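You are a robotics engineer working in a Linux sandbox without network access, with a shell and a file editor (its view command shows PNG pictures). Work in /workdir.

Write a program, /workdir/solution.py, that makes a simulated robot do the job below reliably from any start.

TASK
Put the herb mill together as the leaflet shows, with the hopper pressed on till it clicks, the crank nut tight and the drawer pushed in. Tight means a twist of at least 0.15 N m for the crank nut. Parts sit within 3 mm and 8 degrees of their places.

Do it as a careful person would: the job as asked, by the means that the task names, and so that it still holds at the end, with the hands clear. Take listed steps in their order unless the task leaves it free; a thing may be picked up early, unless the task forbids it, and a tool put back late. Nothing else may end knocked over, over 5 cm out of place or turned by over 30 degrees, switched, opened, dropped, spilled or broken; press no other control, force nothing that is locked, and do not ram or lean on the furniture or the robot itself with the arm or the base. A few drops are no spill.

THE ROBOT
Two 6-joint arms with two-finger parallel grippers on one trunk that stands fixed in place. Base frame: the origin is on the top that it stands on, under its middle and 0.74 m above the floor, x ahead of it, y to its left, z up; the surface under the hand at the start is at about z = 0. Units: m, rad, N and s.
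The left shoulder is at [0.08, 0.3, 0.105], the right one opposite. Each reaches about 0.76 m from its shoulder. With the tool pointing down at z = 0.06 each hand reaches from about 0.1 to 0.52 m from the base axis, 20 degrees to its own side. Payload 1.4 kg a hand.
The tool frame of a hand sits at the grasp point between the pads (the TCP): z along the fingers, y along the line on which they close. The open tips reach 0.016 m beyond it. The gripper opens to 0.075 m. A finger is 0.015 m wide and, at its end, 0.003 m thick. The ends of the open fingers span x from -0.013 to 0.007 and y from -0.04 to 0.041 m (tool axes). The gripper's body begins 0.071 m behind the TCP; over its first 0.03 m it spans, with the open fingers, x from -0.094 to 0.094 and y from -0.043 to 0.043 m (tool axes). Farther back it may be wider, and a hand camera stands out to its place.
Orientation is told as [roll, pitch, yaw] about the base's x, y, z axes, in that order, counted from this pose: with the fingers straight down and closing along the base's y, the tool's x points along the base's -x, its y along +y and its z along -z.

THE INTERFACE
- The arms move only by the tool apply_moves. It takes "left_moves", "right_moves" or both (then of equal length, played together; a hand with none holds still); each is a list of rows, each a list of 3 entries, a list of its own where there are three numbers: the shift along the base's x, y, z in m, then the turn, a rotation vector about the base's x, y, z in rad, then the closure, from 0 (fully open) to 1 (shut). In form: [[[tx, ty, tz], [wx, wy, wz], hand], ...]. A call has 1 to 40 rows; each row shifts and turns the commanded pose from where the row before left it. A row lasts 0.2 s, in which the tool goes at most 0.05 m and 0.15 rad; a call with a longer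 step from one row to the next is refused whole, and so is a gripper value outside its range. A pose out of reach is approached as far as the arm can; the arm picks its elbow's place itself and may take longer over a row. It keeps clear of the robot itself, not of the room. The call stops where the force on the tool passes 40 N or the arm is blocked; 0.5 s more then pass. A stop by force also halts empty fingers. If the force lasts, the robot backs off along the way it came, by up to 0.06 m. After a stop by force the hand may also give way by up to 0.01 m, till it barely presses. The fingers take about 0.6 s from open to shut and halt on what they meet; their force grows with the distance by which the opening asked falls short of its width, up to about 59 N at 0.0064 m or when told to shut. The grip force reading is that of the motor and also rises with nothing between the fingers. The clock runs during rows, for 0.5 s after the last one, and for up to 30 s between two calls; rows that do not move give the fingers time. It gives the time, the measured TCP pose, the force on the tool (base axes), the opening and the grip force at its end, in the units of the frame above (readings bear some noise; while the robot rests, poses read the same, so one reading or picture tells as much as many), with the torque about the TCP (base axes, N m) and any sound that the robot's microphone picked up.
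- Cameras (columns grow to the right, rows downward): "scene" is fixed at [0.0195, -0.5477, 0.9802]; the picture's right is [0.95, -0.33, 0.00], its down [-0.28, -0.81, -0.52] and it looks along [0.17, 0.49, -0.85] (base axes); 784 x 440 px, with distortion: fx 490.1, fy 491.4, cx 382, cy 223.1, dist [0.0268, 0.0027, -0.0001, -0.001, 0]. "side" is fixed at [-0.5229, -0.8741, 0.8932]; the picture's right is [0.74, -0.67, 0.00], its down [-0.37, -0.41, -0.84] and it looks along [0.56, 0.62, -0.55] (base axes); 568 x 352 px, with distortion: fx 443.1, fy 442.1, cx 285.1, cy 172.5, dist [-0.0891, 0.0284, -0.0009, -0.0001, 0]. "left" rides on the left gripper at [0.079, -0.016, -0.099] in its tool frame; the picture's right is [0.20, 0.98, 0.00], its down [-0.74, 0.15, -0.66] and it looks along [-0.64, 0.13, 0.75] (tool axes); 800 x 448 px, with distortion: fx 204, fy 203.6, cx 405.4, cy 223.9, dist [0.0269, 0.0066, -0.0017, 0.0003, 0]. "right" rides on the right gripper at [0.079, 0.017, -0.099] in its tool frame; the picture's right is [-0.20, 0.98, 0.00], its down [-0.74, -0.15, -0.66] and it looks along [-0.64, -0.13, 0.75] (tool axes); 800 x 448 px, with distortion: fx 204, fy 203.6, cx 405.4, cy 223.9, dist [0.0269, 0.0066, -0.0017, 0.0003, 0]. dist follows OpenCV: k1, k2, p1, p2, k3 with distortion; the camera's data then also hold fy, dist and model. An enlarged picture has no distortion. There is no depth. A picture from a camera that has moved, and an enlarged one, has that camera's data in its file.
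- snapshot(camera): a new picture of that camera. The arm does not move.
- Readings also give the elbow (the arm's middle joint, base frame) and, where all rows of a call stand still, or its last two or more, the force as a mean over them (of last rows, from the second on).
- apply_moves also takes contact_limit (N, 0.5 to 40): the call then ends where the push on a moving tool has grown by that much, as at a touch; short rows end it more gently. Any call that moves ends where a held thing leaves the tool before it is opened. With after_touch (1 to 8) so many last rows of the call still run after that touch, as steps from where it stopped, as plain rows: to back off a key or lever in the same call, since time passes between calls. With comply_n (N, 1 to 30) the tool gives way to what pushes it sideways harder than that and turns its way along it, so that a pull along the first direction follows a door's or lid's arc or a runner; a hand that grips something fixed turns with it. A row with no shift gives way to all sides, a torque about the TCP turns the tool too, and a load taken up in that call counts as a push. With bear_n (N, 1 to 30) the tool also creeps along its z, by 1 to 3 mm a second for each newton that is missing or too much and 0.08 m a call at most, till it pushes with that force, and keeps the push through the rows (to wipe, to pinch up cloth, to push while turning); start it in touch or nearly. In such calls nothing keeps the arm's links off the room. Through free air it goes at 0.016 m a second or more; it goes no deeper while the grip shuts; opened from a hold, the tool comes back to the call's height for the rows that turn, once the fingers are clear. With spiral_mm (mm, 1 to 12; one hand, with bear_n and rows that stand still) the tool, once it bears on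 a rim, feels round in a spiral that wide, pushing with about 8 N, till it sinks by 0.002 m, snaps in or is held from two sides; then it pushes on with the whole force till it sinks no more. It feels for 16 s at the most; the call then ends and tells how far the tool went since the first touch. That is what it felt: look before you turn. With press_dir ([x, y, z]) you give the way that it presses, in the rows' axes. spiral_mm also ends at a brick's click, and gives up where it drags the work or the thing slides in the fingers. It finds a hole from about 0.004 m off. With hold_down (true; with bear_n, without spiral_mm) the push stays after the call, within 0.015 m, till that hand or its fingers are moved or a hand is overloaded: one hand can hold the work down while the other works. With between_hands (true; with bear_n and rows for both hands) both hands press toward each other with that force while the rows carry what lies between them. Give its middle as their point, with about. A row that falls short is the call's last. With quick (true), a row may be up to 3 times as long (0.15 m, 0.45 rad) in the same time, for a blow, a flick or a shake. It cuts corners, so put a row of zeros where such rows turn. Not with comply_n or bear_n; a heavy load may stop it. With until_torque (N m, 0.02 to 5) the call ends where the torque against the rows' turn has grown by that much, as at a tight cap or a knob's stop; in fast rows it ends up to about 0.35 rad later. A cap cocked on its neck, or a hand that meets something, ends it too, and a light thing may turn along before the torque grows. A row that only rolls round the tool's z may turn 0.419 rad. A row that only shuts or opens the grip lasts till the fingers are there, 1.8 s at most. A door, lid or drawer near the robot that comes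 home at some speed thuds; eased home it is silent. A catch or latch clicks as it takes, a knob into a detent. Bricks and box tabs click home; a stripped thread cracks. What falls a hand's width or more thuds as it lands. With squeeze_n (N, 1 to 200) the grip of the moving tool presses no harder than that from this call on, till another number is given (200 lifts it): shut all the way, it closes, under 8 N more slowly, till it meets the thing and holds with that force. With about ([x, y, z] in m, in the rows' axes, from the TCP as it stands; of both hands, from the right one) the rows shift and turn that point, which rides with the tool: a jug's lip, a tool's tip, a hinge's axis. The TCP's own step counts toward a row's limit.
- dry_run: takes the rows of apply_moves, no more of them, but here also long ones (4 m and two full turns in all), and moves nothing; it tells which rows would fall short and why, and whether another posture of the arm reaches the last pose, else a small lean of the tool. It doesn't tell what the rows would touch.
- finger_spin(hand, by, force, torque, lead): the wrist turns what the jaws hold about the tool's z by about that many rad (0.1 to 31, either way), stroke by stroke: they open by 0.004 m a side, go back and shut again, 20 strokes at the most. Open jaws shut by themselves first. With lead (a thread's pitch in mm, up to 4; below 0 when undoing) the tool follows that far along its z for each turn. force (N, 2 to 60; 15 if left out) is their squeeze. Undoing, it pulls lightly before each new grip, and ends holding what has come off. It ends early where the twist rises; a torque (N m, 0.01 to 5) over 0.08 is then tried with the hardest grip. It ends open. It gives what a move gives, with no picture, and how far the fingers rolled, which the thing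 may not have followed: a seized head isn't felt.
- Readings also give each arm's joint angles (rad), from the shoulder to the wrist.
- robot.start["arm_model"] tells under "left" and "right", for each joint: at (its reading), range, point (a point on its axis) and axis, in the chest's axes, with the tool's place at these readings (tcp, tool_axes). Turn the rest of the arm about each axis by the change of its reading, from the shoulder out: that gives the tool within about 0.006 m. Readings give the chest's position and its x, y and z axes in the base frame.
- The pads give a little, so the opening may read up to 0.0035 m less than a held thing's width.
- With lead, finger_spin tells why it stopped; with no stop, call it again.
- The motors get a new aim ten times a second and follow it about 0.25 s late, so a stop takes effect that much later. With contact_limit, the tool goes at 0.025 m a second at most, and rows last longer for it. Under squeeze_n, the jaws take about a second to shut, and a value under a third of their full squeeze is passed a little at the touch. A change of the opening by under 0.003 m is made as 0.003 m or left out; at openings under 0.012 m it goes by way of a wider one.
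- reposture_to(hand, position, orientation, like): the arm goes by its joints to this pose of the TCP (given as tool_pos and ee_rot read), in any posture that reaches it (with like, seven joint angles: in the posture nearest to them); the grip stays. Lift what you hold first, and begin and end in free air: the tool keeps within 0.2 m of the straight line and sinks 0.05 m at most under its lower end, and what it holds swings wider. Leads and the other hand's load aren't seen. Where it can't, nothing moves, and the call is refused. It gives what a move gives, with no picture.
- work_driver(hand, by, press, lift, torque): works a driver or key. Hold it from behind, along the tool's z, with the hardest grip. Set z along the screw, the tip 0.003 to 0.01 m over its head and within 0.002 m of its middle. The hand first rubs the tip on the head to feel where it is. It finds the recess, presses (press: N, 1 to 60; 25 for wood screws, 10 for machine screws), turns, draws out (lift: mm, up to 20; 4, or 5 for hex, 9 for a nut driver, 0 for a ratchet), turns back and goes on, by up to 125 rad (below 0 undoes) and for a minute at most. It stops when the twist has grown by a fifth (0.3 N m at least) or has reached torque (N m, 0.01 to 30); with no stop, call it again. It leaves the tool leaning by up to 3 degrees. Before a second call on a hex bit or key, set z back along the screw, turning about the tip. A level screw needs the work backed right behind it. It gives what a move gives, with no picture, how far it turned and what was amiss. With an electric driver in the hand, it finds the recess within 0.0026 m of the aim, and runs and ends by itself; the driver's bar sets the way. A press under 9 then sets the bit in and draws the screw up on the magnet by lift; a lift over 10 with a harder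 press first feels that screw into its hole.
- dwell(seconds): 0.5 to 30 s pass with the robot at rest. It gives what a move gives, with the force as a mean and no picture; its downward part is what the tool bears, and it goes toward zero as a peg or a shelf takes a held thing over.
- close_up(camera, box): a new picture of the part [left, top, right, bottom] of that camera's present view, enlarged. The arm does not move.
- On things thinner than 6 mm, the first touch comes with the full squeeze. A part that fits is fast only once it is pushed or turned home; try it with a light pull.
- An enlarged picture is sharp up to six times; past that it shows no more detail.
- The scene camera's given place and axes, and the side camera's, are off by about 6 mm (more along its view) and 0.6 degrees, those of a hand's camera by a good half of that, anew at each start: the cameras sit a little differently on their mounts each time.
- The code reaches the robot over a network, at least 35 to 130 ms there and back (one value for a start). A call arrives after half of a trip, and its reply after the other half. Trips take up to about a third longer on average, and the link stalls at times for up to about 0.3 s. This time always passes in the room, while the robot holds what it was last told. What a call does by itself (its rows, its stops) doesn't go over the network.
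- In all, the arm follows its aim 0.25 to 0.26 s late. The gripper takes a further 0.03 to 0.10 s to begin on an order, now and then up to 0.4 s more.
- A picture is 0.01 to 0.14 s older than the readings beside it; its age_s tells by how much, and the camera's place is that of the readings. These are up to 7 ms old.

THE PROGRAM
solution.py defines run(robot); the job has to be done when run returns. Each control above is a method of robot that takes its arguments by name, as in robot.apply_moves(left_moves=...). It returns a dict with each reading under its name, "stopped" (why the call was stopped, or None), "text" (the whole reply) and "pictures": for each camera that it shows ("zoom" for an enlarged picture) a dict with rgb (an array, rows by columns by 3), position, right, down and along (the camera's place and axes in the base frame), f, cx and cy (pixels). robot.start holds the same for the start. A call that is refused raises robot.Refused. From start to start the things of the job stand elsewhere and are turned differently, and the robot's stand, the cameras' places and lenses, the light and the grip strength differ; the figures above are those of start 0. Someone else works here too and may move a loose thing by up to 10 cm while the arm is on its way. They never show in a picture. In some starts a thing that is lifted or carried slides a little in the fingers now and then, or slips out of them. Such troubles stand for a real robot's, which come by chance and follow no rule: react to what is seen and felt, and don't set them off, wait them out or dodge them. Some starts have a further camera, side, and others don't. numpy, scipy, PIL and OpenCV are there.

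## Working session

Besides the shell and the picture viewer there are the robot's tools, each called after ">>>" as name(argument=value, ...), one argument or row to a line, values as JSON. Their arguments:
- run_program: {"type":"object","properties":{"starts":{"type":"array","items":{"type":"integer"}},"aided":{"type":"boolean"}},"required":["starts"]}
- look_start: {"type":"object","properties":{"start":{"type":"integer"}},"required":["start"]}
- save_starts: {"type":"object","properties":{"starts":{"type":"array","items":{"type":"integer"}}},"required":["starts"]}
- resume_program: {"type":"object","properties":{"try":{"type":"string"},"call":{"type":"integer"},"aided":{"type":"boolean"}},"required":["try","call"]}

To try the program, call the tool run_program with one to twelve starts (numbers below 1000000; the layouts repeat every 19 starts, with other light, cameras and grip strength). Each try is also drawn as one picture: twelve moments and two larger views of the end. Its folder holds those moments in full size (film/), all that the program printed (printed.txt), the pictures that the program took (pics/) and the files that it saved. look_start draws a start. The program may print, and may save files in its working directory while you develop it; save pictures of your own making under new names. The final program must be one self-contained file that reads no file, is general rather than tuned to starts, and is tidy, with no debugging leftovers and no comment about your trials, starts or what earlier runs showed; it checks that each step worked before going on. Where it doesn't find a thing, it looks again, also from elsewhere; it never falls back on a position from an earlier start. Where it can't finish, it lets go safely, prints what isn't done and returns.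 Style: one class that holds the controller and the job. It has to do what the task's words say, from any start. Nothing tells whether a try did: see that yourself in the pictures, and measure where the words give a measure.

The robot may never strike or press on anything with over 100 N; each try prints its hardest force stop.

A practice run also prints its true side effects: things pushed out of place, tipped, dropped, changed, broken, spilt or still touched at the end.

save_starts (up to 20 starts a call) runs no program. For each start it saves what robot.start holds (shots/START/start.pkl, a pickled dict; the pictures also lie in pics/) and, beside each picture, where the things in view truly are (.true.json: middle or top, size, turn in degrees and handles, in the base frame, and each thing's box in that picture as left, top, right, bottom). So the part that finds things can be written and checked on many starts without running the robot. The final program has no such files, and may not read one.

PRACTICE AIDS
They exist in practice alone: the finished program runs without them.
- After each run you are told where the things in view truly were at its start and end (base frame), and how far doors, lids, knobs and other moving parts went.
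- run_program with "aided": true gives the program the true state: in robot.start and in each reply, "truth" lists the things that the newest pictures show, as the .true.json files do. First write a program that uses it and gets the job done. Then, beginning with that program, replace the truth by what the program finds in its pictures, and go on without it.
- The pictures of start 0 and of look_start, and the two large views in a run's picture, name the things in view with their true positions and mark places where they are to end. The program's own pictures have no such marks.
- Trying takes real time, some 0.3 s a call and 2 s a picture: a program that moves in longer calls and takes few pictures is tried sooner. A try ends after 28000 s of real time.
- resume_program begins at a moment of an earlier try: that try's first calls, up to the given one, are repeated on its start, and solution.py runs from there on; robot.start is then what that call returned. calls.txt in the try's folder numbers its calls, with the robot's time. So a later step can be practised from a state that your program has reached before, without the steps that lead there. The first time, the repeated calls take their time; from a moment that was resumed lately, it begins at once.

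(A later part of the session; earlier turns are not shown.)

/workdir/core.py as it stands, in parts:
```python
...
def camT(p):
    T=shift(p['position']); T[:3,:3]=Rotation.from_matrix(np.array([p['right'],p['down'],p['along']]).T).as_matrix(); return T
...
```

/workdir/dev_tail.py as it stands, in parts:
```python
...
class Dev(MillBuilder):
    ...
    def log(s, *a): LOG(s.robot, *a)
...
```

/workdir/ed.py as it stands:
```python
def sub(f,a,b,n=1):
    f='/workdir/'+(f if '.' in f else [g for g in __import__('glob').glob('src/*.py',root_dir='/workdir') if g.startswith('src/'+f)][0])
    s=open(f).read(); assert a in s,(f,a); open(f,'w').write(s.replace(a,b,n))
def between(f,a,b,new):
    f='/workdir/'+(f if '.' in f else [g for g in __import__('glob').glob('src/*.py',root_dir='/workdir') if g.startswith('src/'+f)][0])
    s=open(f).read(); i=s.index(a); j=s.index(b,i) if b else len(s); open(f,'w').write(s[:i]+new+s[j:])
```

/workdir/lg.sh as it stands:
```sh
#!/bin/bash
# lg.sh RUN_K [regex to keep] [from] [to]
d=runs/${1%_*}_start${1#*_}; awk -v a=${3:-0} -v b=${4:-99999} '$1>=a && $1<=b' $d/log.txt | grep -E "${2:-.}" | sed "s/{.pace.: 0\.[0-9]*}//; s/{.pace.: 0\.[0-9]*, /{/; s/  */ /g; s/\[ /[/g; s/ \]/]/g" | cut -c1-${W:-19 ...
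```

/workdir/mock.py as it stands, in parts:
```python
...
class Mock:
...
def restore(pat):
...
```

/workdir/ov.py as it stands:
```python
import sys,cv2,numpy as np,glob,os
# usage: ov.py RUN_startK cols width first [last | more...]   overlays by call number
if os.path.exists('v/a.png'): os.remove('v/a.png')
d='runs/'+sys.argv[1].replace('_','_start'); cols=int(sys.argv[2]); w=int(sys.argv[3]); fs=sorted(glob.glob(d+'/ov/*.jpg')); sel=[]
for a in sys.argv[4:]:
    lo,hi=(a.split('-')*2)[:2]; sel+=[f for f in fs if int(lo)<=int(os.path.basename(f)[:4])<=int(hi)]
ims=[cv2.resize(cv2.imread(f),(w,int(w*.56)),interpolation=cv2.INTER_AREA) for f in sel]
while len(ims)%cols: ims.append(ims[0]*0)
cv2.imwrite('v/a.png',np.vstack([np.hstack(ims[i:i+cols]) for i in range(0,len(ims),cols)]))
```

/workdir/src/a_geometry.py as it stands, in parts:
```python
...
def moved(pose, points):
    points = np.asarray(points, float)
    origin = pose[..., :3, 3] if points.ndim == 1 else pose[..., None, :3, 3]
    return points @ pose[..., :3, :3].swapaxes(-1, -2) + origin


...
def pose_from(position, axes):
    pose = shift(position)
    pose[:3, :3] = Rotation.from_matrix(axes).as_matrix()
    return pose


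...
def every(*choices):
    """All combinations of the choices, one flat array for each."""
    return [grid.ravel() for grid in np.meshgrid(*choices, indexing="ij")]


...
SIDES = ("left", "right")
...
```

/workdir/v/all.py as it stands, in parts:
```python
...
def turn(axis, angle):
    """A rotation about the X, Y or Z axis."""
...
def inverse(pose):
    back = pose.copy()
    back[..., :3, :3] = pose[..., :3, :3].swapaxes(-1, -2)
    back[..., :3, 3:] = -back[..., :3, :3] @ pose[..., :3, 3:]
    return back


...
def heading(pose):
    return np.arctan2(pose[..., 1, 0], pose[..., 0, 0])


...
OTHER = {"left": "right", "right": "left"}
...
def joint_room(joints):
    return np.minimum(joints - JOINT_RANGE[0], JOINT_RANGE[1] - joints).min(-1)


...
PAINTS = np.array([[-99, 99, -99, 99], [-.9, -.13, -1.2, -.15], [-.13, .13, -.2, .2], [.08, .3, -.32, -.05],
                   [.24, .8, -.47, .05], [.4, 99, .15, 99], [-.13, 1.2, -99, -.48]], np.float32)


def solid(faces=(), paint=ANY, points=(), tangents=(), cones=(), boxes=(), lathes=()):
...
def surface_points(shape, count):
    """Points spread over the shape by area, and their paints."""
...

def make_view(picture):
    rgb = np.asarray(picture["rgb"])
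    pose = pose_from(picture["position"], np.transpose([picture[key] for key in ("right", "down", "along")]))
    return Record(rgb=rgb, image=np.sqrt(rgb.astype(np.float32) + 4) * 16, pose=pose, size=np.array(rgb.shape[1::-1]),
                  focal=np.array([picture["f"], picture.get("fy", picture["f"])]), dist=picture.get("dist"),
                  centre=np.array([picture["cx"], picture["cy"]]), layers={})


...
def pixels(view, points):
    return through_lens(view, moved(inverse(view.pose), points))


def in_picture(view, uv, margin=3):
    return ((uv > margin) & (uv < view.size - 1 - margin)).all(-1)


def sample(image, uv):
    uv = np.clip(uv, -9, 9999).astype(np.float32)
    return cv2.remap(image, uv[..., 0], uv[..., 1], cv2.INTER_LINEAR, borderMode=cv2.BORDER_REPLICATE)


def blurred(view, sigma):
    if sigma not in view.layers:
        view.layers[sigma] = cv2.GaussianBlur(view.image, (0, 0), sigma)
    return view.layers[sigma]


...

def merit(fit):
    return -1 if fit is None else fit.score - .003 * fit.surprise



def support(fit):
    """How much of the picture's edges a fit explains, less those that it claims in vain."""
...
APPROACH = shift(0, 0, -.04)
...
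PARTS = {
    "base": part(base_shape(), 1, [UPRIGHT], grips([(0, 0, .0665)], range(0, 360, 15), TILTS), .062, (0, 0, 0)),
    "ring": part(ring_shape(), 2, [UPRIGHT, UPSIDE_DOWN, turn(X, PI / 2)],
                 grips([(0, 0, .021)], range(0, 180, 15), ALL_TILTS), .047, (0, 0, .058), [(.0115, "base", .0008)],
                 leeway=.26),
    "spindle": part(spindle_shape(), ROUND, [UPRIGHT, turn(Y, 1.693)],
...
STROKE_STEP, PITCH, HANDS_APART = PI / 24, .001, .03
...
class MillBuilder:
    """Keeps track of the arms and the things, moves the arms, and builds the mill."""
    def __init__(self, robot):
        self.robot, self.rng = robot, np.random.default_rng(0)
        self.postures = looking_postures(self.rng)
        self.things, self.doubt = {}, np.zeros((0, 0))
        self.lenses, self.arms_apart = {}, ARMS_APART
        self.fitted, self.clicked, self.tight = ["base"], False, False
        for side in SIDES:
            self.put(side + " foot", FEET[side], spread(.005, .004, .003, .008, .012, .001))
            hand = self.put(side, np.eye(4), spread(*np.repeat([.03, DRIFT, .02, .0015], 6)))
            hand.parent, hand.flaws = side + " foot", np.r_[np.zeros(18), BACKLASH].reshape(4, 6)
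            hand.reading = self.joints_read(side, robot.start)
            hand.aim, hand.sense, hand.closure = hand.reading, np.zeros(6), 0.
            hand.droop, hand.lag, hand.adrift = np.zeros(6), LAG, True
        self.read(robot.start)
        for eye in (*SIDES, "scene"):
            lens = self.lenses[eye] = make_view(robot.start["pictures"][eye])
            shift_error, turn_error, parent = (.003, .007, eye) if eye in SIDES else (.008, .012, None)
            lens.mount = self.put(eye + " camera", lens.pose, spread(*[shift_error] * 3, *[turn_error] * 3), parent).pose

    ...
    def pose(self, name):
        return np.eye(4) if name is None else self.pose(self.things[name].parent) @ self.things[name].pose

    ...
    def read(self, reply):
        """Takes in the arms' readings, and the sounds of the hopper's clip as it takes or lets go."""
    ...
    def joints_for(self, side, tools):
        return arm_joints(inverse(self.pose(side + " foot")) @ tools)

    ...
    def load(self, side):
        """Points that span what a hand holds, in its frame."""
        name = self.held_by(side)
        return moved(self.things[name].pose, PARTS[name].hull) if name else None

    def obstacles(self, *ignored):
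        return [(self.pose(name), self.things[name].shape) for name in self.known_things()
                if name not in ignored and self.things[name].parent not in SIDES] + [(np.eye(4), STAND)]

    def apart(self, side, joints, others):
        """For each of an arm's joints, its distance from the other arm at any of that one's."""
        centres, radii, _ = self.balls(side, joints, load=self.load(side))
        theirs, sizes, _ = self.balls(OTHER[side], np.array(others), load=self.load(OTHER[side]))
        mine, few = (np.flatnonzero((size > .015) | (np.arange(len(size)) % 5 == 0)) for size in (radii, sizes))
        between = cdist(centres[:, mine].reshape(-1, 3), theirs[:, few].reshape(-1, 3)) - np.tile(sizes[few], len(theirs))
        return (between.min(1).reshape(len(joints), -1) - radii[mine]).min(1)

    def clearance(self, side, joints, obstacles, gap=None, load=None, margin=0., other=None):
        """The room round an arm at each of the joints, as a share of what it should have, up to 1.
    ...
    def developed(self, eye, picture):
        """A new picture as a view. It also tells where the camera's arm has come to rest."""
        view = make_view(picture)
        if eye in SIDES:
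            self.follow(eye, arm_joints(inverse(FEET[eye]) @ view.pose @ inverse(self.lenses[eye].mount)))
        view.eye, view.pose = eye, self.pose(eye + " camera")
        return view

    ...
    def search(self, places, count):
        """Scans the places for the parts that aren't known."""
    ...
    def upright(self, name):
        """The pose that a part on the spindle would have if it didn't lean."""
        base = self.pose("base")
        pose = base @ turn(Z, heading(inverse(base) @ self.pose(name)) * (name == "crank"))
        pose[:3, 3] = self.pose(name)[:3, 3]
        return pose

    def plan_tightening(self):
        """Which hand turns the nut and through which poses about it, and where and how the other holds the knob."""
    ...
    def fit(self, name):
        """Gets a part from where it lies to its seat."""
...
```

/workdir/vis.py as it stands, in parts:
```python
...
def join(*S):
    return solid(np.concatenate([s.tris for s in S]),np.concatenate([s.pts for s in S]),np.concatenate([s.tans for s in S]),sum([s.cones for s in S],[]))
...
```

```bash
cd /workdir && W=200 ./lg.sh 047_79 'drive|fingers|SETB|STEP|NUT|FREE' 455 510 | cut -c1-90; for k in 91 93; do n=$(grep "pop" runs/047_start$k/log.txt | head -1 | awk '{print $1}'); W=200 ./lg.sh 047_$k 'drive|fingers|REPLY|NUT' $((n-2)) $((n+2)); done
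```

```text
 456 560.9 drive left by [0.7 3.2 -2.4] to [389.6 216.5 174.6] err [0.1 0.1 -1.4 -4.1 3.4 
 457 562.1 drive left by [-0.1 -0.1 1.4] to [389.6 216.5 174.6] err [-0.6 0.4 -1.4 -3.8 6.
 458 563.2 drive left by [0.6 -0.4 1.4] to [389.6 216.5 174.6] err [-0.8 0.7 -0.9 2.4 2.5 
 459 564.3 drive left by [0.8 -0.7 0.9] to [389.6 216.5 174.6] err [-0.6 0.4 -0.2 1.9 2.6 
 462 568.9 fingers left 0.0 -> 26.4 N 11.4
 463 572.5 drive left by [-0.5 3.1 -2.6] to [388.5 220. 172.6] err [0.2 -0.9 1.4 -1.5 -0.3
 464 574.2 fingers left 43.9 -> 43.3 N 0.0
 465 577.0 drive left by [0.7 -2.2 0.6] to [389.5 216.7 174.6] err [-0. -0.5 1.2 -2.5 -8.5
 465 577.0 NUT 7 {} None h 6.2 None
 467 580.2 fingers right 39.5 -> 40.1 N 0.0
 468 581.7 drive right by [0. 0. 40.] to [265.6 -301.1 299.7] err [0.7 -0.7 1. -1.3 -8.4 0
 468 581.7 SETBACK tighten_nut Setback('the right arm finds no clear way') ['tighten_nut',
 468 581.7 FREE left None gap 43.3
 469 582.7 fingers left 52.3 -> 52.4 N 0.1
 470 584.9 drive left by [-15.5 -12.5 34.7] to [374.1 204.1 209.5] err [0.6 0.2 1.1 -3.6 1
 470 584.9 FREE right None gap 40.1
 471 587.8 drive left by [-125.9 100.8 47.6] to [248.8 305.2 258.2] err [-0.9 -0.9 1.2 -5.
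 472 589.0 drive right by [1. 2.7 -39.9] to [267.3 -299.3 261.2] err [-1.3 1.2 -1. 2.8 10.
 473 593.5 drive left by [37.5 -2.2 -132.2] to [285.5 302.1 127.] err [2.1 1. -0.4 10.3 2.
 475 597.7 drive left by [99.6 -165.4 105.6] to [387.8 137.8 232.3] err [-2.3 -0.2 0.2 -0.
 476 597.7 STEP tighten_nut
 477 599.8 fingers left 43.9 -> 43.3 N 0.0
 478 602.3 drive left by [-11. 65.3 -23.6] to [375.6 202.2 209.5] err [0.4 -0.4 1.1 -5. 1.
 480 604.0 drive left by [8. 9.2 -22.4] to [384.5 210.1 188.5] err [-1.6 -0.6 -0.9 -0. 4.8
 482 605.4 drive left by [6.2 5.3 -10.4] to [389.6 214.3 176.9] err [0.7 1. 0.8 1.4 -3.4 1
 484 606.6 drive left by [0.1 0.5 -3.1] to [390.7 215.3 174.4] err [-0.1 1. -0.2 1.3 0.7 1
 486 609.9 fingers right 39.5 -> 40.1 N 0.0
 487 611.4 drive right by [0. 0. 40.] to [266.8 -297.1 299.1] err [0.7 0.9 1.7 2.8 -9. 1.8
 487 611.4 SETBACK tighten_nut Setback('the right arm finds no clear way') ['tighten_nut',
 487 611.4 FREE left None gap 43.3
 488 613.0 fingers left 52.3 -> 52.4 N 0.0
 489 615.2 drive left by [-15.5 -12.8 34.6] to [375.7 203.4 208.1] err [0.3 0.9 -0.1 3.8 -
 489 615.2 FREE right None gap 40.1
 490 618.1 drive left by [-127.5 100.9 50.2] to [248.5 305.3 258.2] err [-0.9 2.2 -0.2 2.7
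 491 619.3 drive right by [0.2 -3.3 -40.5] to [267.4 -299.4 261.1] err [-0.9 -1.1 -1.1 -2.
 492 623.8 drive left by [37.8 -4.2 -130.6] to [285.2 302.2 127.1] err [0.8 0.5 0.1 9.8 1.
 494 629.1 drive left by [101. -164.7 105.1] to [387.6 137.9 232.3] err [-3.1 -1. -3.4 -2.
 495 629.1 STEP tighten_nut
 496 631.2 fingers left 43.9 -> 43.3 N 0.0
 497 633.6 drive left by [-9.6 66.6 -20.2] to [375.5 202.5 209.] err [0.7 -0.3 0. -3. -3.1
 499 635.2 drive left by [8. 8.8 -21.] to [384.7 210.3 188.1] err [0.6 -0. 0.2 -4.9 2.9 -2
 501 636.7 drive left by [3.9 4.5 -11.7] to [389.7 214.5 176.6] err [0.3 -0.7 -0.7 5.2 2. 
 503 637.9 drive left by [0.5 1.4 -1.7] to [390.9 215.3 174.2] err [-0.6 0.1 -1.6 4.9 0.6 
 504 638.9 drive left by [0.6 -0.1 1.6] to [390.9 215.3 174.2] err [-1. 0. -0.8 2.9 2.4 -0
 507 643.6 fingers left 0.0 -> 25.8 N 8.3
 508 644.8 drive left by [0.8 0.8 -3.1] to [390.7 215.9 172.1] err [-1.5 0.2 3. -1.4 -3.7 
 509 646.4 fingers left 43.9 -> 43.9 N 0.2
 510 647.9 drive left by [1.7 -0.2 -1.1] to [391. 215.4 174.1] err [1.2 -0.5 -1.2 1.3 -2.7
 510 647.9 NUT 2 {} None h 5.6 None
 615 955.6 drive right by [0.4 -0.5 -4.] to [317.9 35.5 166.3] err [-2.7 -0.4 -2.5 -7.5 19.4 0.6] dq [1.6 5.1 2.4 9.1 -4.9 4.1] F [-0.3 -0.3 1.6] Mz -0.01 
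 616 956.8 fingers right 0.0 -> 26.0 N 51.4
 617 965.6 REPLY ['heard: pop']
 617 965.6 drive right by [-5.2 -0.4 0.3] to [311. 35.6 164.3] err [-3.2 5.3 2.3 -3.9 -50.4 63.2] dq [11.1 -0.6 4. -19.1 -23.7 -63.2] F [3.2 5.2 0.7] Mz 0.55 {'free': False, 'until_torque': 0.4}
 618 966.8 fingers right 43.9 -> 43.5 N 0.1
 619 969.5 drive right by [9.7 -3.9 -3.5] to [317.9 35.5 166.3] err [0.1 -1.1 3.1 1.2 -1.8 -0.3] dq [-2.6 -2.6 -8.7 12.8 -0.5 -4.3] F [-6.8 -1.1 -2.4] Mz -0.07 
 619 969.5 NUT 8 {'until_torque': 0.4} None h 1.0 None
 677 1048.5 drive left by [1.3 -2.7 2.2] to [380.3 102.5 166.6] err [0.2 1. -0.8 2.5 1.4 9.3] dq [0.4 4.7 -3.3 7.5 -6.6 -8.4] F [-0.1 2. -3.2] Mz 0.05 
 678 1050.2 fingers left 0.0 -> 25.4 N 54.4
 679 1058.9 REPLY ['heard: pop']
 679 1058.9 drive left by [7.2 8.1 -1.3] to [387.9 111.5 164.6] err [1.7 2.8 1.5 -5.4 27.1 25.3] dq [11. 4. -7.6 2. 4.8 -32.1] F [-3.6 -2.9 -0.2] Mz 0.38 {'free': False, 'until_torque': 0.3}
 680 1060.1 fingers left 43.9 -> 44.2 N 0.1
 681 1064.1 drive left by [-9.7 -12. 1.6] to [380.3 102.5 166.6] err [0.1 -1. -0. -3.2 0. -6.] dq [0.3 -1.4 2.2 -6.1 5.9 4.2] F [-0.4 4.1 -2.6] Mz -0.1 
 681 1064.1 NUT 14 {'until_torque': 0.3} None h 0.8 None
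```

```bash
cd /workdir && cat > t_nut.py <<'E'
import sys,re,glob
for d in sorted(glob.glob('runs/%s_start*'%sys.argv[1])):
    L=open(d+'/log.txt').read().split('\n'); out=[]; last=None
    for l in L:
        if 'until_torque' in l and ' drive ' in l:
            e=re.search(r'err \[(.*?)\]',l).group(1).split(); last=(re.search(r'Mz (\S+)',l).group(1),float(e[5]))
        if ' NUT ' in l and 'until' in l:
            out.append('%s%s h%s M%s e%.0f'%(re.search(r"torque': (\S+)}",l).group(1)[1:],'S' if 'stopped' in l else '-',re.search(r' h (\S+)',l).group(1),*last))
    print(d[-4:],len(out),' | '.join(out[-int(sys.argv[2]):]))
E
python3 t_nut.py 047 6; python3 t_nut.py 045 4
```

```text
rt77 20 .3- h0.4 M0.1 e4 | .3- h0.1 M0.07 e2 | .3- h-0.2 M0.07 e-5 | .3- h-0.5 M0.09 e1 | .3S h-0.8 M-0.04 e285 | .4S h-0.6 M0.1 e580
rt78 21 .3- h0.3 M0.09 e-7 | .3- h0.1 M0.08 e6 | .3- h-0.3 M0.05 e4 | .3- h-0.6 M0.12 e6 | .3S h-0.9 M-0.22 e958 | .4S h-0.9 M0.12 e476
rt79 23 .3- h0.5 M0.08 e-13 | .3- h0.2 M0.06 e-6 | .3- h0.0 M0.05 e-8 | .3- h-0.2 M0.11 e-6 | .3S h-0.4 M0.02 e273 | .4S h-0.4 M0.09 e366
rt84 26 .3- h0.9 M0.16 e11 | .3- h0.5 M0.27 e12 | .3S h0.2 M0.05 e1611 | .4- h0.2 M0.24 e17 | .3S h0.2 M0.07 e1579 | .4S h0.1 M0.12 e682
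rt86 24 .3- h1.0 M0.09 e4 | .3- h0.7 M0.1 e12 | .3S h0.3 M-0.14 e111 | .4- h0.3 M0.37 e30 | .3S h0.3 M-0.23 e1891 | .4S h0.3 M0.05 e852
rt87 21 .3- h0.6 M0.08 e4 | .3- h0.3 M0.13 e8 | .3- h-0.0 M0.06 e6 | .3- h-0.4 M0.09 e13 | .3S h-0.7 M0.02 e395 | .4S h-0.7 M0.05 e791
rt90 21 .3- h1.6 M0.12 e0 | .3- h1.2 M0.1 e8 | .3- h0.8 M0.11 e3 | .3- h0.5 M0.14 e6 | .3S h0.1 M-0.15 e1898 | .4S h0.0 M0.15 e443
rt91 23 .3- h1.6 M0.12 e5 | .3- h1.3 M0.24 e11 | .3S h1.0 M-0.12 e1741 | .4- h1.0 M0.55 e63 | .3S h0.9 M-0.09 e1874 | .4S h1.0 M0.05 e287
rt92 0 
rt93 26 .3- h1.7 M0.08 e1 | .3- h1.4 M0.13 e-3 | .3- h1.2 M0.11 e-4 | .3- h0.8 M0.38 e25 | .3S h0.7 M-0.15 e1594 | .4S h0.8 M0.05 e663
rt57 22 .3- h0.3 M0.14 e8 | .3- h0.0 M0.14 e14 | .3S h-0.2 M-0.14 e519 | .4S h-0.4 M0.11 e524
rt61 23 .3S h0.4 M-0.19 e2005 | .4S h0.5 M0.03 e770 | .3S h0.1 M-0.16 e1142 | .4S h-0.2 M0.2 e560
rt62 21 .3- h0.4 M0.1 e7 | .3- h0.0 M0.2 e16 | .3S h-0.2 M-0.07 e1794 | .4S h-0.1 M-0.08 e814
rt63 21 .3- h0.9 M0.07 e-2 | .3- h0.6 M0.16 e3 | .3S h0.3 M-0.15 e1758 | .4S h0.3 M-0.05 e87
rt64 22 .3S h0.1 M-0.06 e1582 | .4S h0.1 M-0.06 e746 | .3S h0.5 M-0.29 e1908 | .4S h0.6 M0.05 e798
rt66 23 .3- h0.9 M0.05 e-0 | .3- h0.7 M0.15 e4 | .3S h0.4 M-0.16 e780 | .4S h0.4 M-0.03 e825
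rt69 21 .3- h0.5 M0.1 e-9 | .3- h0.2 M0.12 e-5 | .3S h-0.1 M-0.16 e1100 | .4S h-0.1 M0.09 e535
rt70 33 .3S h-1.2 M-0.09 e426 | .4S h-1.2 M-0.22 e857 | .3S h-1.1 M-0.19 e1117 | .4S h-0.9 M-0.18 e847
```

```bash
cd /workdir && ls runs/047_start79/ck_tight*; cat > t_tmp.py <<'E'
from mock import *
b=restore('047_start79/ck_tighten_nut_476*'); b.tight=False
side,stroke,angle,hold=b.plan_tightening(); o=OTHER[side]; print(side,len(stroke),np.degrees(angle),np.degrees(heading(inverse(b.pose('base'))@b.pose('crank'))))
q=b.joints_for(side,b.upright('nut')@stroke[0]); b.things[side].gap=.044; b.things[o].gap=.04; b.arms_apart=HANDS_APART/2
for da in (-.12,-.06,0,.06,.12):
    crank=b.pose('base')@PARTS['crank'].seat@turn(Z,angle+da)
    for back in (np.eye(4),APPROACH):
        j=b.joints_for(o,crank@hold@back)
        print(da,'room %.2f'%joint_room(j),'clear',b.clearance(o,j[None],b.obstacles('crank'),margin=.025),'apart',b.apart(o,j[None],[q]),j.round(2))
E
python3 t_tmp.py; W=200 ./lg.sh 047_79 'drive right|fingers right' 511 530 | cut -c1-170
```

```text
runs/047_start79/ck_tighten_nut_447.pkl
runs/047_start79/ck_tighten_nut_476.pkl
runs/047_start79/ck_tighten_nut_495.pkl
left 15 285.0 -68.35940318456927
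-0.12 room 0.59 clear [1.] apart [0.0297] [ 0.72  0.64  1.09  0.68 -0.84 -0.67]
-0.12 room 0.59 clear [1.] apart [0.0482] [ 0.66  0.58  1.09  0.79 -0.88 -0.74]
-0.06 room 0.45 clear [1.] apart [0.0301] [ 0.71  0.71  0.95  0.81 -0.89 -0.75]
-0.06 room 0.42 clear [1.] apart [0.0491] [ 0.64  0.68  0.92  0.94 -0.92 -0.84]
0 room 0.26 clear [1.] apart [0.0308] [ 0.7   0.82  0.76  0.97 -0.93 -0.84]
0 room 0.18 clear [1.] apart [0.0503] [ 0.63  0.81  0.68  1.13 -0.96 -0.94]
0.06 room -0.12 clear [1.] apart [0.0319] [ 0.69  1.01  0.38  1.23 -0.97 -0.94]
0.06 room -0.26 clear [1.] apart [0.0541] [ 0.62  1.04  0.24  1.43 -1.   -1.05]
0.12 room -0.26 clear [1.] apart [0.0401] [ 0.68  1.09  0.24  1.38 -1.   -1.05]
0.12 room -0.26 clear [1.] apart [0.0636] [ 0.62  1.05  0.24  1.51 -1.02 -1.16]
 512 651.4 fingers right 39.5 -> 40.1 N 0.1
 513 656.5 drive right by [159.1 406. -69.8] to [426.7 104. 189.3] err [4.4 0.7 0.1 9.1 -13.3 -6.8] dq [-3.5 -4. 12.3 -28.4 2.2 4.9] F [-3.3 -2.6 -1.3] Mz -0.1 
 515 658.1 drive right by [-12.1 18.9 -11.8] to [419.7 124. 177.3] err [-1.5 0. -2.4 -6.8 9.5 3.4] dq [1.5 7.6 -7.5 13.4 -1.6 -2.2] F [8.7 4.3 2.6] Mz 0.06 
 517 659.7 drive right by [-4.7 10.6 -3.5] to [415.4 134.9 170.7] err [-1.5 -0. -4.3 -8.7 12.4 2.] dq [1.5 7.4 -0.7 8. -1.5 0.4] F [5.5 3.5 0.9] Mz 0.1 
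 518 660.7 drive right by [1.5 0. 4.3] to [415.4 134.9 170.7] err [1.3 -0.5 -2. 1.3 1.6 -4.7] dq [-2.5 -2.9 14.4 -14.9 -0.3 4.8] F [4. 3.4 0.6] Mz 0.02 
 520 661.9 drive right by [-3.9 2. 0.2] to [414.6 137.1 169.4] err [0.4 -1.7 -2.2 -2.6 5. -1.8] dq [-3.3 -2. 10.5 -2.4 -1.9 -0.8] F [8.6 5.6 3.1] Mz 0.03 
 521 663.1 drive right by [-0.4 1.7 2.2] to [414.6 137.1 169.4] err [3.3 1.3 2.9 10.1 -8.4 -0.9] dq [-2.8 7.8 -19. -1.8 -2.8 0.1] F [-5. -4. -2.5] Mz 0.0 
 522 664.3 drive right by [-3.3 -1.3 -2.9] to [414.6 137.1 169.4] err [-0.2 -1.3 -2.6 -9.5 11.5 0.7] dq [-1.7 11. -14.6 21.1 -1.7 -3.3] F [7.9 5.5 1.3] Mz 0.05 
 523 665.3 drive right by [0.2 1.3 2.6] to [414.6 137.1 169.4] err [-2.7 -2.4 -2.9 -11.9 13.7 -1.1] dq [0.1 -4.2 11.9 9.6 0.7 1.1] F [2.7 0.7 -0.3] Mz 0.08 
 524 667.5 fingers right 0.0 -> 20.9 N 11.3
```

```bash
cd /workdir && W=150 ./lg.sh 047_90 'drive|fingers|match|HELD|PLAN' 402 409; W=150 ./lg.sh 047_90 'drive|fingers|match' 540 545; for a in "87 596 598" "90 753 757" "91 285 287"; do set -- $a; W=150 ./lg.sh 047_$1 'match|PLAN' $2 $3; W=150 ./lg.sh 047_$1 'IDENT' $3 $(($3+40)); done; python3 ov.py 047_90 3 480 405-408 753-757
```

```text
 402 537.9 match right crank score 0.42 sur 1 n 298 d [-0.2 0.1 0.9 -0.2 0.9 -5.2] sd [0.9 0.5 0.8 5.7 6.5 4.8] px/mm 3.8
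 403 539.0 drive right by [-2.5 1.8 -2.] to [161.2 -244.9 26.4] err [1.5 -0.4 0.5 -1.8 -5.1 4.6] dq [2.3 0. -6. 1.2 1.4 -2.] F [-0.9 -2.2 3.2] Mz 0.06
 404 540.2 drive right by [-1.5 0.4 -0.5] to [161.2 -244.9 26.4] err [0.2 0.2 -0.3 1.9 -0.1 -1.] dq [-0.4 2. 0.7 -2.3 -2. -0.3] F [0.9 1.5 1.6] Mz 0.0
 405 541.6 fingers right 0.0 -> 21.2 N 58.1
 406 543.6 drive right by [-0. 0. 30.] to [161.8 -244.3 56.] err [-3.8 0.7 -1.8 4.4 18.6 -4.4] dq [-3.6 7.4 12.9 -1.5 -0.1 0.9] F [-0.9 0. -2.6] Mz 0.
 407 543.6 match right crank score 0.34 sur 1 n 232 d [0.7 -0.6 -2.9 -52.6 -7.2 -4.4] sd [2.7 3.4 4.1 72.6 60.3 42.6] px/mm 3.3
 407 543.6 match right crank score 0.34 sur 1 n 250 d [0.4 -0.3 -3.4 -17.7 14.7 -7.1] sd [4. 4.6 5.1 76.7 65.3 49.4] px/mm 3.3
 408 543.6 match right crank score 0.26 sur 3 n 221 d [-1.2 -0.2 -14.3 255.9 229.5 -20.7] sd [7.9 10.5 12.7 211. 168.1 99.7] px/mm 2.3
 408 543.6 match right crank score 0.20 sur 1 n 176 d [1.1 0.6 -3. 40.7 -30.8 80.4] sd [8.5 10.9 13. 212.4 170. 102.8] px/mm 2.5
 408 543.6 HELD crank False gap 21.2 ?
 409 545.2 drive left by [0. 0. 10.] to [433.2 190.9 194.7] err [0.1 0.6 -0.8 3. 0.9 2.] dq [0.2 0.6 1.9 -0.9 -3.3 -0.1] F [-5.4 2.2 -3.] Mz 0.02 
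 540 705.1 match right crank score 0.60 sur 1 n 328 d [-0.8 0.1 0.2 -0.2 0.6 0.7] sd [0.9 0.9 1. 4.4 4.8 4.3] px/mm 7.2
 541 706.4 drive right by [0.2 2.5 -3.4] to [409.1 34.7 167.9] err [0.5 0.8 1.6 0.8 -1.1 0.8] dq [0.8 3.4 -10.8 5.8 -0.1 0.3] F [1.4 0.2 2.2] Mz 0.05 
 542 707.5 drive right by [-0.5 -0.8 -1.6] to [409.1 34.7 167.9] err [-0.2 0.3 -1.5 -1.1 5.2 -3.4] dq [0.7 -0.1 6.2 -7.3 0.6 7.5] F [6.6 0.9 2.] Mz 0.
 543 708.5 drive right by [0.2 -0.3 1.5] to [409.1 34.7 167.9] err [-2. -0.7 -1.7 -6.7 13.4 -1.6] dq [0.9 1.2 1.3 9. 0.4 4.3] F [-1.7 -0.2 -3.] Mz 0.0
 544 709.6 drive right by [2. 0.7 1.7] to [409.1 34.7 167.9] err [-1.2 -0.1 -0.8 -5.6 4.5 1.2] dq [1.7 1.7 -2.7 8.9 2.5 -1.5] F [-1.3 -0.4 -3.2] Mz 0.
 545 711.9 fingers right 0.0 -> 10.9 N 0.1
 545 711.9 SETBACK tighten_nut Setback("the fingers missed the crank's knob") ['tighten_nut', 'screw_down']
 598 907.9 match left drawer score 0.01 sur 2 n 288 d [-0.9 -1.3 -1.8 -3.6 3.8 -0.4] sd [2.5 1.8 1.6 6.5 9.3 7.1] px/mm 5.0
 598 907.9 match left drawer score 0.04 sur 8 n 273 d [8. -4.7 -3.2 13.3 -3.2 -2.4] sd [3.9 3.5 3.4 25.8 26.7 26.] px/mm 5.0
 622 967.5 IDENT ['drawer'] [306.5 291.7 8.] -> drawer ? drawer+1:251/0.75 drawer+1:124/0.41
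 753 1235.7 match right crank score 0.31 sur 1 n 318 d [1.4 -1.7 0.4 -6.5 26.4 3.7] sd [2.2 1.8 2.5 50.3 50.5 150.1] px/mm 2.7
 753 1235.7 match right crank score 0.30 sur 6 n 322 d [1.4 -1.7 0.3 -12.4 25.2 -342.8] sd [2.2 1.8 2.5 50.3 50.5 150.1] px/mm 2.7
 753 1235.7 match right crank score 0.20 sur 6 n 268 d [-3.9 -0.2 0.6 -6.1 47.1 -125.4] sd [2.2 1.8 2.5 50.3 50.5 150.1] px/mm 2.9
 753 1235.7 match right crank score 0.26 sur 0 n 326 d [0.1 0. 0.4 12.3 4.4 -49.1] sd [2.2 1.8 2.5 50.3 50.5 150.1] px/mm 3.0
 753 1235.7 match right crank score 0.25 sur 2 n 326 d [1.2 -0. 0.3 25.4 12.9 169.7] sd [2.2 1.8 2.5 50.3 50.5 150.1] px/mm 3.1
 753 1235.7 match right crank score 0.24 sur 1 n 316 d [1. -0.7 0.4 4.3 0.9 -110.1] sd [2.2 1.8 2.5 50.3 50.5 150.1] px/mm 3.1
 753 1235.7 match right crank score 0.11 sur 3 n 64 d [-0.4 -0.1 2.4 -56.9 -27.6 -79.] sd [2.2 1.8 2.5 50.3 50.5 150.1] px/mm 3.0
 753 1235.7 match right crank score 0.21 sur 1 n 236 d [-1.5 -0.1 0.4 -25. 26.1 -76.1] sd [2.2 1.8 2.5 50.3 50.5 150.1] px/mm 3.1
 753 1235.7 match right crank score 0.21 sur 7 n 242 d [-1.2 0.2 0.4 -20.4 21.7 -385.5] sd [2.2 1.8 2.5 50.3 50.5 150.1] px/mm 3.1
 753 1235.7 match right crank score 0.25 sur 1 n 259 d [0.7 0.5 0.2 -12.4 9.9 -94.4] sd [2.2 1.8 2.5 50.3 50.5 150.1] px/mm 3.0
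 753 1235.7 match right crank score 0.39 sur 15 n 257 d [0.7 -2.1 0.4 -27. -12.5 550.3] sd [2.2 1.8 2.5 50.3 50.5 150.1] px/mm 2.6
 753 1235.7 match right crank score 0.70 sur 15 n 248 d [0.1 1.9 -0. -14. 5.2 562.3] sd [2.2 1.8 2.5 50.3 50.5 150.1] px/mm 2.6
 753 1235.7 match right crank score 0.69 sur 3 n 248 d [0.3 1.7 0. -16.9 3. 214.8] sd [2.2 1.8 2.5 50.3 50.5 150.1] px/mm 2.6
 753 1235.7 match right crank score 0.69 sur 2 n 248 d [0.5 1.4 0. -19.7 0.8 -132.2] sd [2.2 1.8 2.5 50.3 50.5 150.1] px/mm 2.6
 753 1235.7 match right crank score 0.69 sur 11 n 252 d [0.6 1.1 0.1 -22.9 -2.5 -480.] sd [2.2 1.8 2.5 50.3 50.5 150.1] px/mm 2.6
 753 1235.7 match right crank score 0.40 sur 3 n 95 d [-1. -0.1 0.5 4.2 8.4 -231.5] sd [2.2 1.8 2.5 50.3 50.5 150.1] px/mm 2.6
 753 1235.7 match right crank score 0.36 sur 1 n 205 d [0.2 -1.1 0.1 -29.3 6. 64.4] sd [2.2 1.8 2.5 50.3 50.5 150.1] px/mm 2.6
 753 1235.7 match right crank score 0.30 sur 4 n 258 d [1. -0.5 0.3 -2.8 21.9 281.] sd [2.2 1.8 2.5 50.3 50.5 150.1] px/mm 2.6
 753 1235.7 match right crank score 0.69 sur 2 n 248 d [0.5 1.3 0. -19.8 0.6 -131.6] sd [2.2 1.8 2.5 50.3 50.5 150.1] px/mm 2.6
 753 1235.7 match right crank score 0.69 sur 2 n 248 d [0.5 1.2 0. -19.8 0.6 -131.3] sd [2.2 1.8 2.5 50.3 50.5 150.1] px/mm 2.6
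 754 1239.6 PLAN drawer skew 0 err ? ('right', 'tilt 23', None) 0s
 757 1247.2 match right drawer score 0.02 sur 1 n 312 d [-1.5 -1.5 -2.3 -7.1 1.6 2.8] sd [2.7 2.5 2.8 9. 7.4 7.7] px/mm 4.0
 757 1247.2 match right drawer score 0.02 sur 1 n 312 d [-2.6 -0.4 -2.1 -3.2 0.2 3.4] sd [4. 3.9 4.1 26.6 26.1 26.2] px/mm 4.0
 778 1297.1 IDENT ['drawer'] [169.8 103. -0.] -> drawer ? drawer+1:325/0.83 drawer+1:316/0.67
 287 369.4 match right lid score 0.02 sur 1 n 292 d [-1.1 -1.3 -1.4 -2.9 3.9 -1.] sd [2.4 2.4 2.4 7.1 8.8 8.5] px/mm 6.0
 287 369.4 match right lid score 0.02 sur 0 n 292 d [-1.1 -1.4 -1.3 1.1 0. -0.4] sd [3.9 3.8 3.9 26. 26.5 26.4] px/mm 6.0
 309 413.5 IDENT ['lid'] [246.9 -160.8 7.9] -> lid ? lid+1:186/0.67 lid-1:115/0.47 lid+1:167/0.63
```

View /workdir/v/a.png

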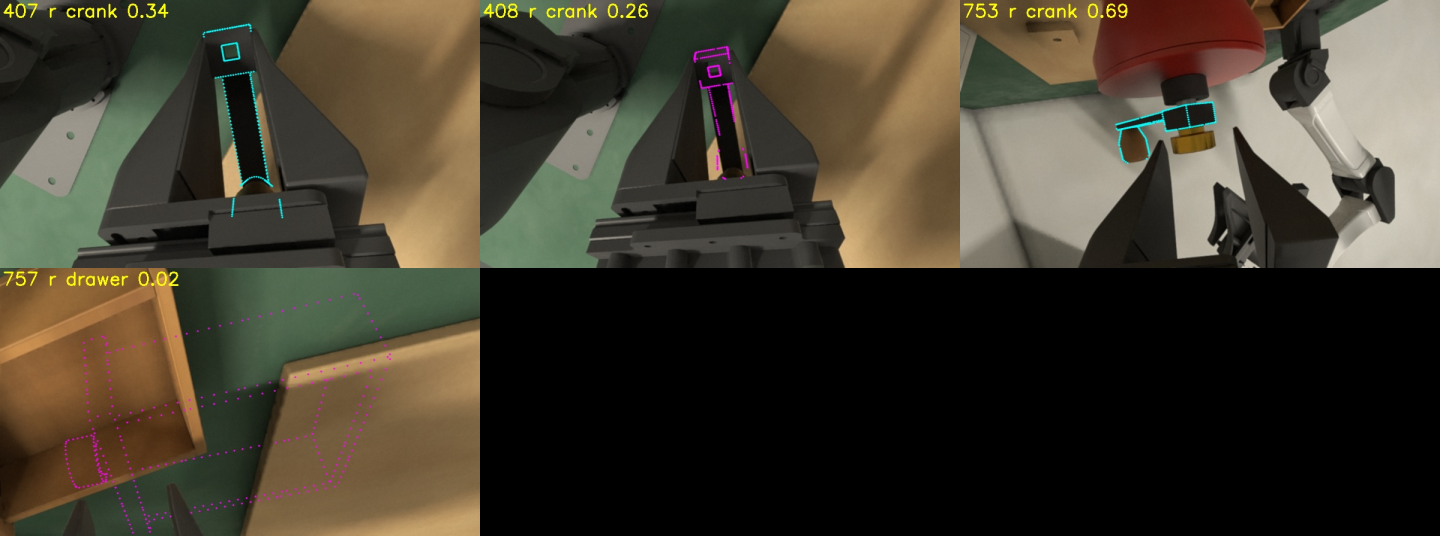

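```bash
cd /workdir && W=130 ./lg.sh 047_77 'drive|fingers|HELD|PLAN|REPLY' 68 80 | tail -7; W=130 ./lg.sh 047_93 'drive|fingers|HELD|PLAN|REPLY' 84 96 | tail -6; for k in 77 93; do W=130 ./lg.sh 047_$k 'PLAN ring'; done; grep -h "HELD" runs/04[57]_start*/log.txt | awk '{k=$4; g[k]=g[k]" "$7} END{for(k in g) if(k=="ring") print k, g[k]}'; python3 - <<'E'
import cv2,numpy as np,glob
L=[]
for k,a,b in ((77,70,80),(93,88,96)):
    fs=[x for n in range(a,b+1) for x in glob.glob('runs/047_start%d/ov/%04d.jpg'%(k,n))]; L+=fs[-2:] if k==77 else fs[-1:]
cv2.imwrite('v/a.png',np.hstack([cv2.resize(cv2.imread(x),(480,269),interpolation=cv2.INTER_AREA) for x in L]))
E
```

```text
 76 177.3 drive right by [1.2 -1. -3.1] to [181.6 -68.6 31.] err [-0.5 0.5 0.8 4.1 -3.7 1.] dq [3.3 -5.3 2.2 -2.2 1.8 1.9] F [-0.6
 77 179.1 fingers right 0.0 -> 47.1 N 51.7
 78 181.3 drive right by [0. 0. 30.] to [181.4 -68.1 61.6] err [-1.5 -6.3 -6.8 -27.2 11.8 -1.6] dq [-4.5 10.5 16.4 2.4 1.8 -3.8] F
 79 181.3 HELD ring True gap 47.1 ?
 80 184.7 REPLY ['stopped in row 8 (right hand): the held thing left the tool; the commanded pose is now the measured one']
 80 184.7 drive right by [188.5 -51.9 67.3] to [368.6 -126.4 122.] err [-55.8 12.1 6. -42.9 -72.8 -82.6] dq [163.7 -185.5 193.7 -4
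 80 184.7 SETBACK fit ring Setback('the right arm was stopped in row 8 (right hand): the held thing left the tool; the commanded p
 93 193.6 drive left by [0.3 -0. -3.7] to [233.1 50.8 30.8] err [-0.1 -1.1 0.8 -6.8 -3.9 -0.8] dq [-1.9 -4.6 2.5 -5.6 0.4 -1.4] F 
 94 194.5 drive left by [0.1 1.1 -0.8] to [233.1 50.8 30.8] err [0.2 -1.1 0.3 -6.3 -3. -0.5] dq [-0.8 -2.8 2.2 -6.2 1. -0.7] F [-3
 95 196.1 fingers left 0.0 -> 46.8 N 54.3
 96 198.1 REPLY ['stopped in row 7 (left hand): the held thing left the tool; the commanded pose is now the measured one']
 96 198.1 drive left by [0. 0. 30.] to [232.7 51.2 61.] err [-1.1 0.1 -0.6 2.7 9.7 -0.6] dq [0.9 5. -3.5 6.3 6.6 0.3] F [-1.4 -0.4
 96 198.1 SETBACK fit ring Setback('the left arm was stopped in row 7 (left hand): the held thing left the tool; the commanded pos
 68 164.2 PLAN ring skew 0 err ? ('right', 'tilt 15', None) 0s
 105 236.1 PLAN ring skew 0 err ? ('right', 'tilt 27', None) 0s
 85 183.5 PLAN ring skew 0 err ? ('left', 'tilt 15', None) 0s
 120 249.5 PLAN ring skew 0 err ? ('left', 'tilt 15', None) 0s
ring  47.0 47.0 47.1 47.1 47.1 47.1 47.1 46.6 46.6 47.1 47.1 47.2 47.2 46.9 46.9 47.1 47.1 47.2 47.2 47.1 47.1 47.1 47.0 47.0 46.7 46.7 46.6 46.6 47.1 47.1 46.7 46.7 47.0 47.0 46.9 46.9 46.6 46.6 46.8 46.8
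```

View /workdir/v/a.png

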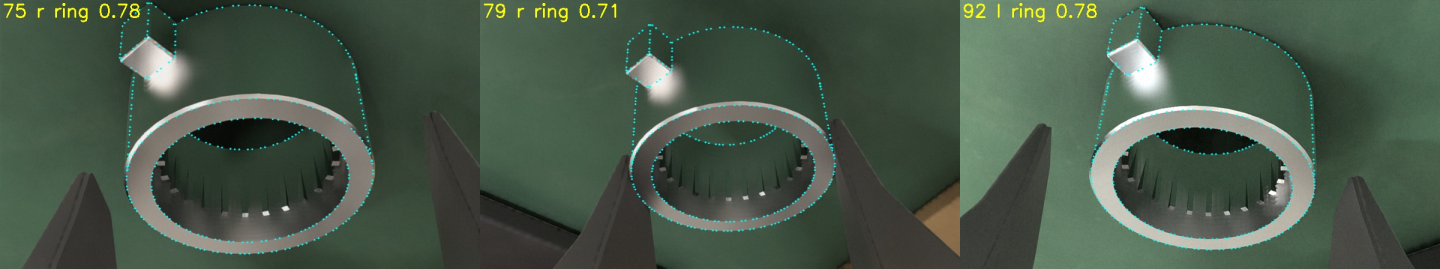

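```bash
cd /workdir && cat > t_tmp.py <<'E'
from ed import *
sub('c','''def make_view(picture):
    rgb = np.asarray(picture["rgb"])
''','''def make_view(picture, gains=1):
    rgb = np.asarray(picture["rgb"])
''')
sub('c','''    return Record(rgb=rgb, image=np.sqrt(rgb.astype(np.float32) + 4) * 16, pose=pose, size=np.array(rgb.shape[1::-1]),
                  focal=np.array([picture["f"], picture.get("fy", picture["f"])]), dist=picture.get("dist"),
                  centre=np.array([picture["cx"], picture["cy"]]), layers={})
''','''    return Record(rgb=rgb, gains=gains, image=np.sqrt((rgb + 4.) * gains).astype(np.float32) * 16, layers={},
                  pose=pose, size=np.array(rgb.shape[1::-1]), centre=np.array([picture["cx"], picture["cy"]]),
                  focal=np.array([picture["f"], picture.get("fy", picture["f"])]), dist=picture.get("dist"))
''')
sub('c','''def blurred(view, sigma):''','''def balanced(picture, points, colour):
    """A view without the camera's colour cast, judged by points of which most have the given colour."""
    view = make_view(picture)
    uv = pixels(view, points)
    ratios = colour / sample(blurred(view, 2.5), uv[None, in_picture(view, uv)])[0] ** 2
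    return make_view(picture, np.clip(np.median(ratios / ratios[:, 1:2], 0), .7, 1.4))


def blurred(view, sigma):''')
sub('c','''def merit(fit):
    return -1 if fit is None else fit.score - .003 * fit.surprise



''','''def merit(fit):
    return -1 if fit is None else fit.score - .003 * fit.surprise


''')
sub('b','''[-.13, 1.2, -99, -.48]], np.float32)
''','''[-.13, 1.2, -99, -.48]], np.float32)
FINGER_COLOUR, TABLE_COLOUR = np.array([1.01, 1, .96]), np.array([.75, 1, .82])
''')
between('f','        for eye in (*SIDES, "scene"):','            shift_error','''        bare_table = np.c_[(*every(np.arange(.06, .15, .01), np.arange(-.2, .21, .01)), np.zeros(9 * 41))]
        for eye in (*SIDES, "scene"):
            if eye in SIDES:
                sample_patch = moved(self.pose(eye), surface_points(self.things[eye].shape, 400)[0]), FINGER_COLOUR
            else:
                sample_patch = bare_table, TABLE_COLOUR
            lens = self.lenses[eye] = balanced(robot.start["pictures"][eye], *sample_patch)
''')
sub('h','view = make_view(picture)\n','view = make_view(picture, self.lenses[eye].gains)\n')
E
python3 t_tmp.py; sed -n 1,60p src/a_geometry.py | grep -n "def every" -A4; grep -n "def every" -A4 src/a_geometry.py; cat > t_wb.py <<'E'
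from mock import *
def start(d):
    st=pickle.load(open('shots/0/start.pkl','rb')); return st
for d in sorted(glob.glob('runs/047_start*'))+sorted(glob.glob('shots/*'))[:8]:
    if 'start' in d:
        k=int(d.split('start')[1]); m=Mock(k); pics={c:load(d+'/pics/000_%s.png'%c) for c in ('left','right','scene')}
        for c in SIDES:
            mount=inverse(pose_from(m.start[c+'_tool_pos'],Rotation.from_euler('xyz',m.start[c+'_ee_rot']).as_matrix()))@camT(m.start['pictures'][c])
            T=camT(pics[c])@inverse(mount); m.start[c+'_tool_pos']=T[:3,3]; m.start[c+'_ee_rot']=Rotation.from_matrix(T[:3,:3]).as_euler('xyz')
        m.start['pictures']=pics
    else: m=Mock(int(d.split('/')[1]))
    b=MillBuilder(m); print(d[-8:],*[np.log(b.lenses[c].gains[[0,2]]).round(2) for c in b.lenses])
E
python3 t_wb.py
```

```text
110:def every(*choices):
111-    """All combinations of the choices, one flat array for each."""
112-    return [grid.ravel() for grid in np.meshgrid(*choices, indexing="ij")]
113-
114-
_start77 [-0.01 -0.  ] [-0.05  0.04] [-0.02  0.01]
_start78 [-0.02  0.02] [ 0.03 -0.  ] [-0.03  0.03]
_start79 [0.01 0.03] [-0.    0.05] [-0.    0.01]
_start84 [-0.   -0.05] [ 0.07 -0.1 ] [ 0.05 -0.1 ]
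_start86 [ 0.04 -0.04] [ 0.04 -0.05] [ 0.02 -0.02]
_start87 [0.01 0.  ] [0.04 0.  ] [ 0.06 -0.03]
_start90 [-0.11  0.11] [-0.02  0.06] [-0.04  0.07]
_start91 [ 0.02 -0.01] [-0.01  0.03] [0.03 0.01]
_start92 [0.01 0.  ] [ 0.22 -0.1 ] [ 0.13 -0.06]
_start93 [-0.    0.01] [0.   0.03] [-0.03  0.05]
shots/0 [-0.02  0.03] [-0.01  0.01] [0.01 0.  ]
shots/1 [0.03 0.02] [0.01 0.03] [-0.01  0.05]
shots/10 [-0.05  0.07] [-0.01  0.05] [-0.02  0.07]
shots/11 [-0.01  0.01] [-0.02  0.04] [ 0.05 -0.04]
shots/12 [-0.03  0.02] [-0.01  0.04] [-0.04  0.04]
shots/13 [-0.   -0.01] [-0.02 -0.01] [-0.09  0.05]
shots/14 [-0.02  0.03] [0.02 0.02] [-0.02  0.06]
shots/15 [ 0.05 -0.08] [ 0.09 -0.09] [ 0.01 -0.04]
```

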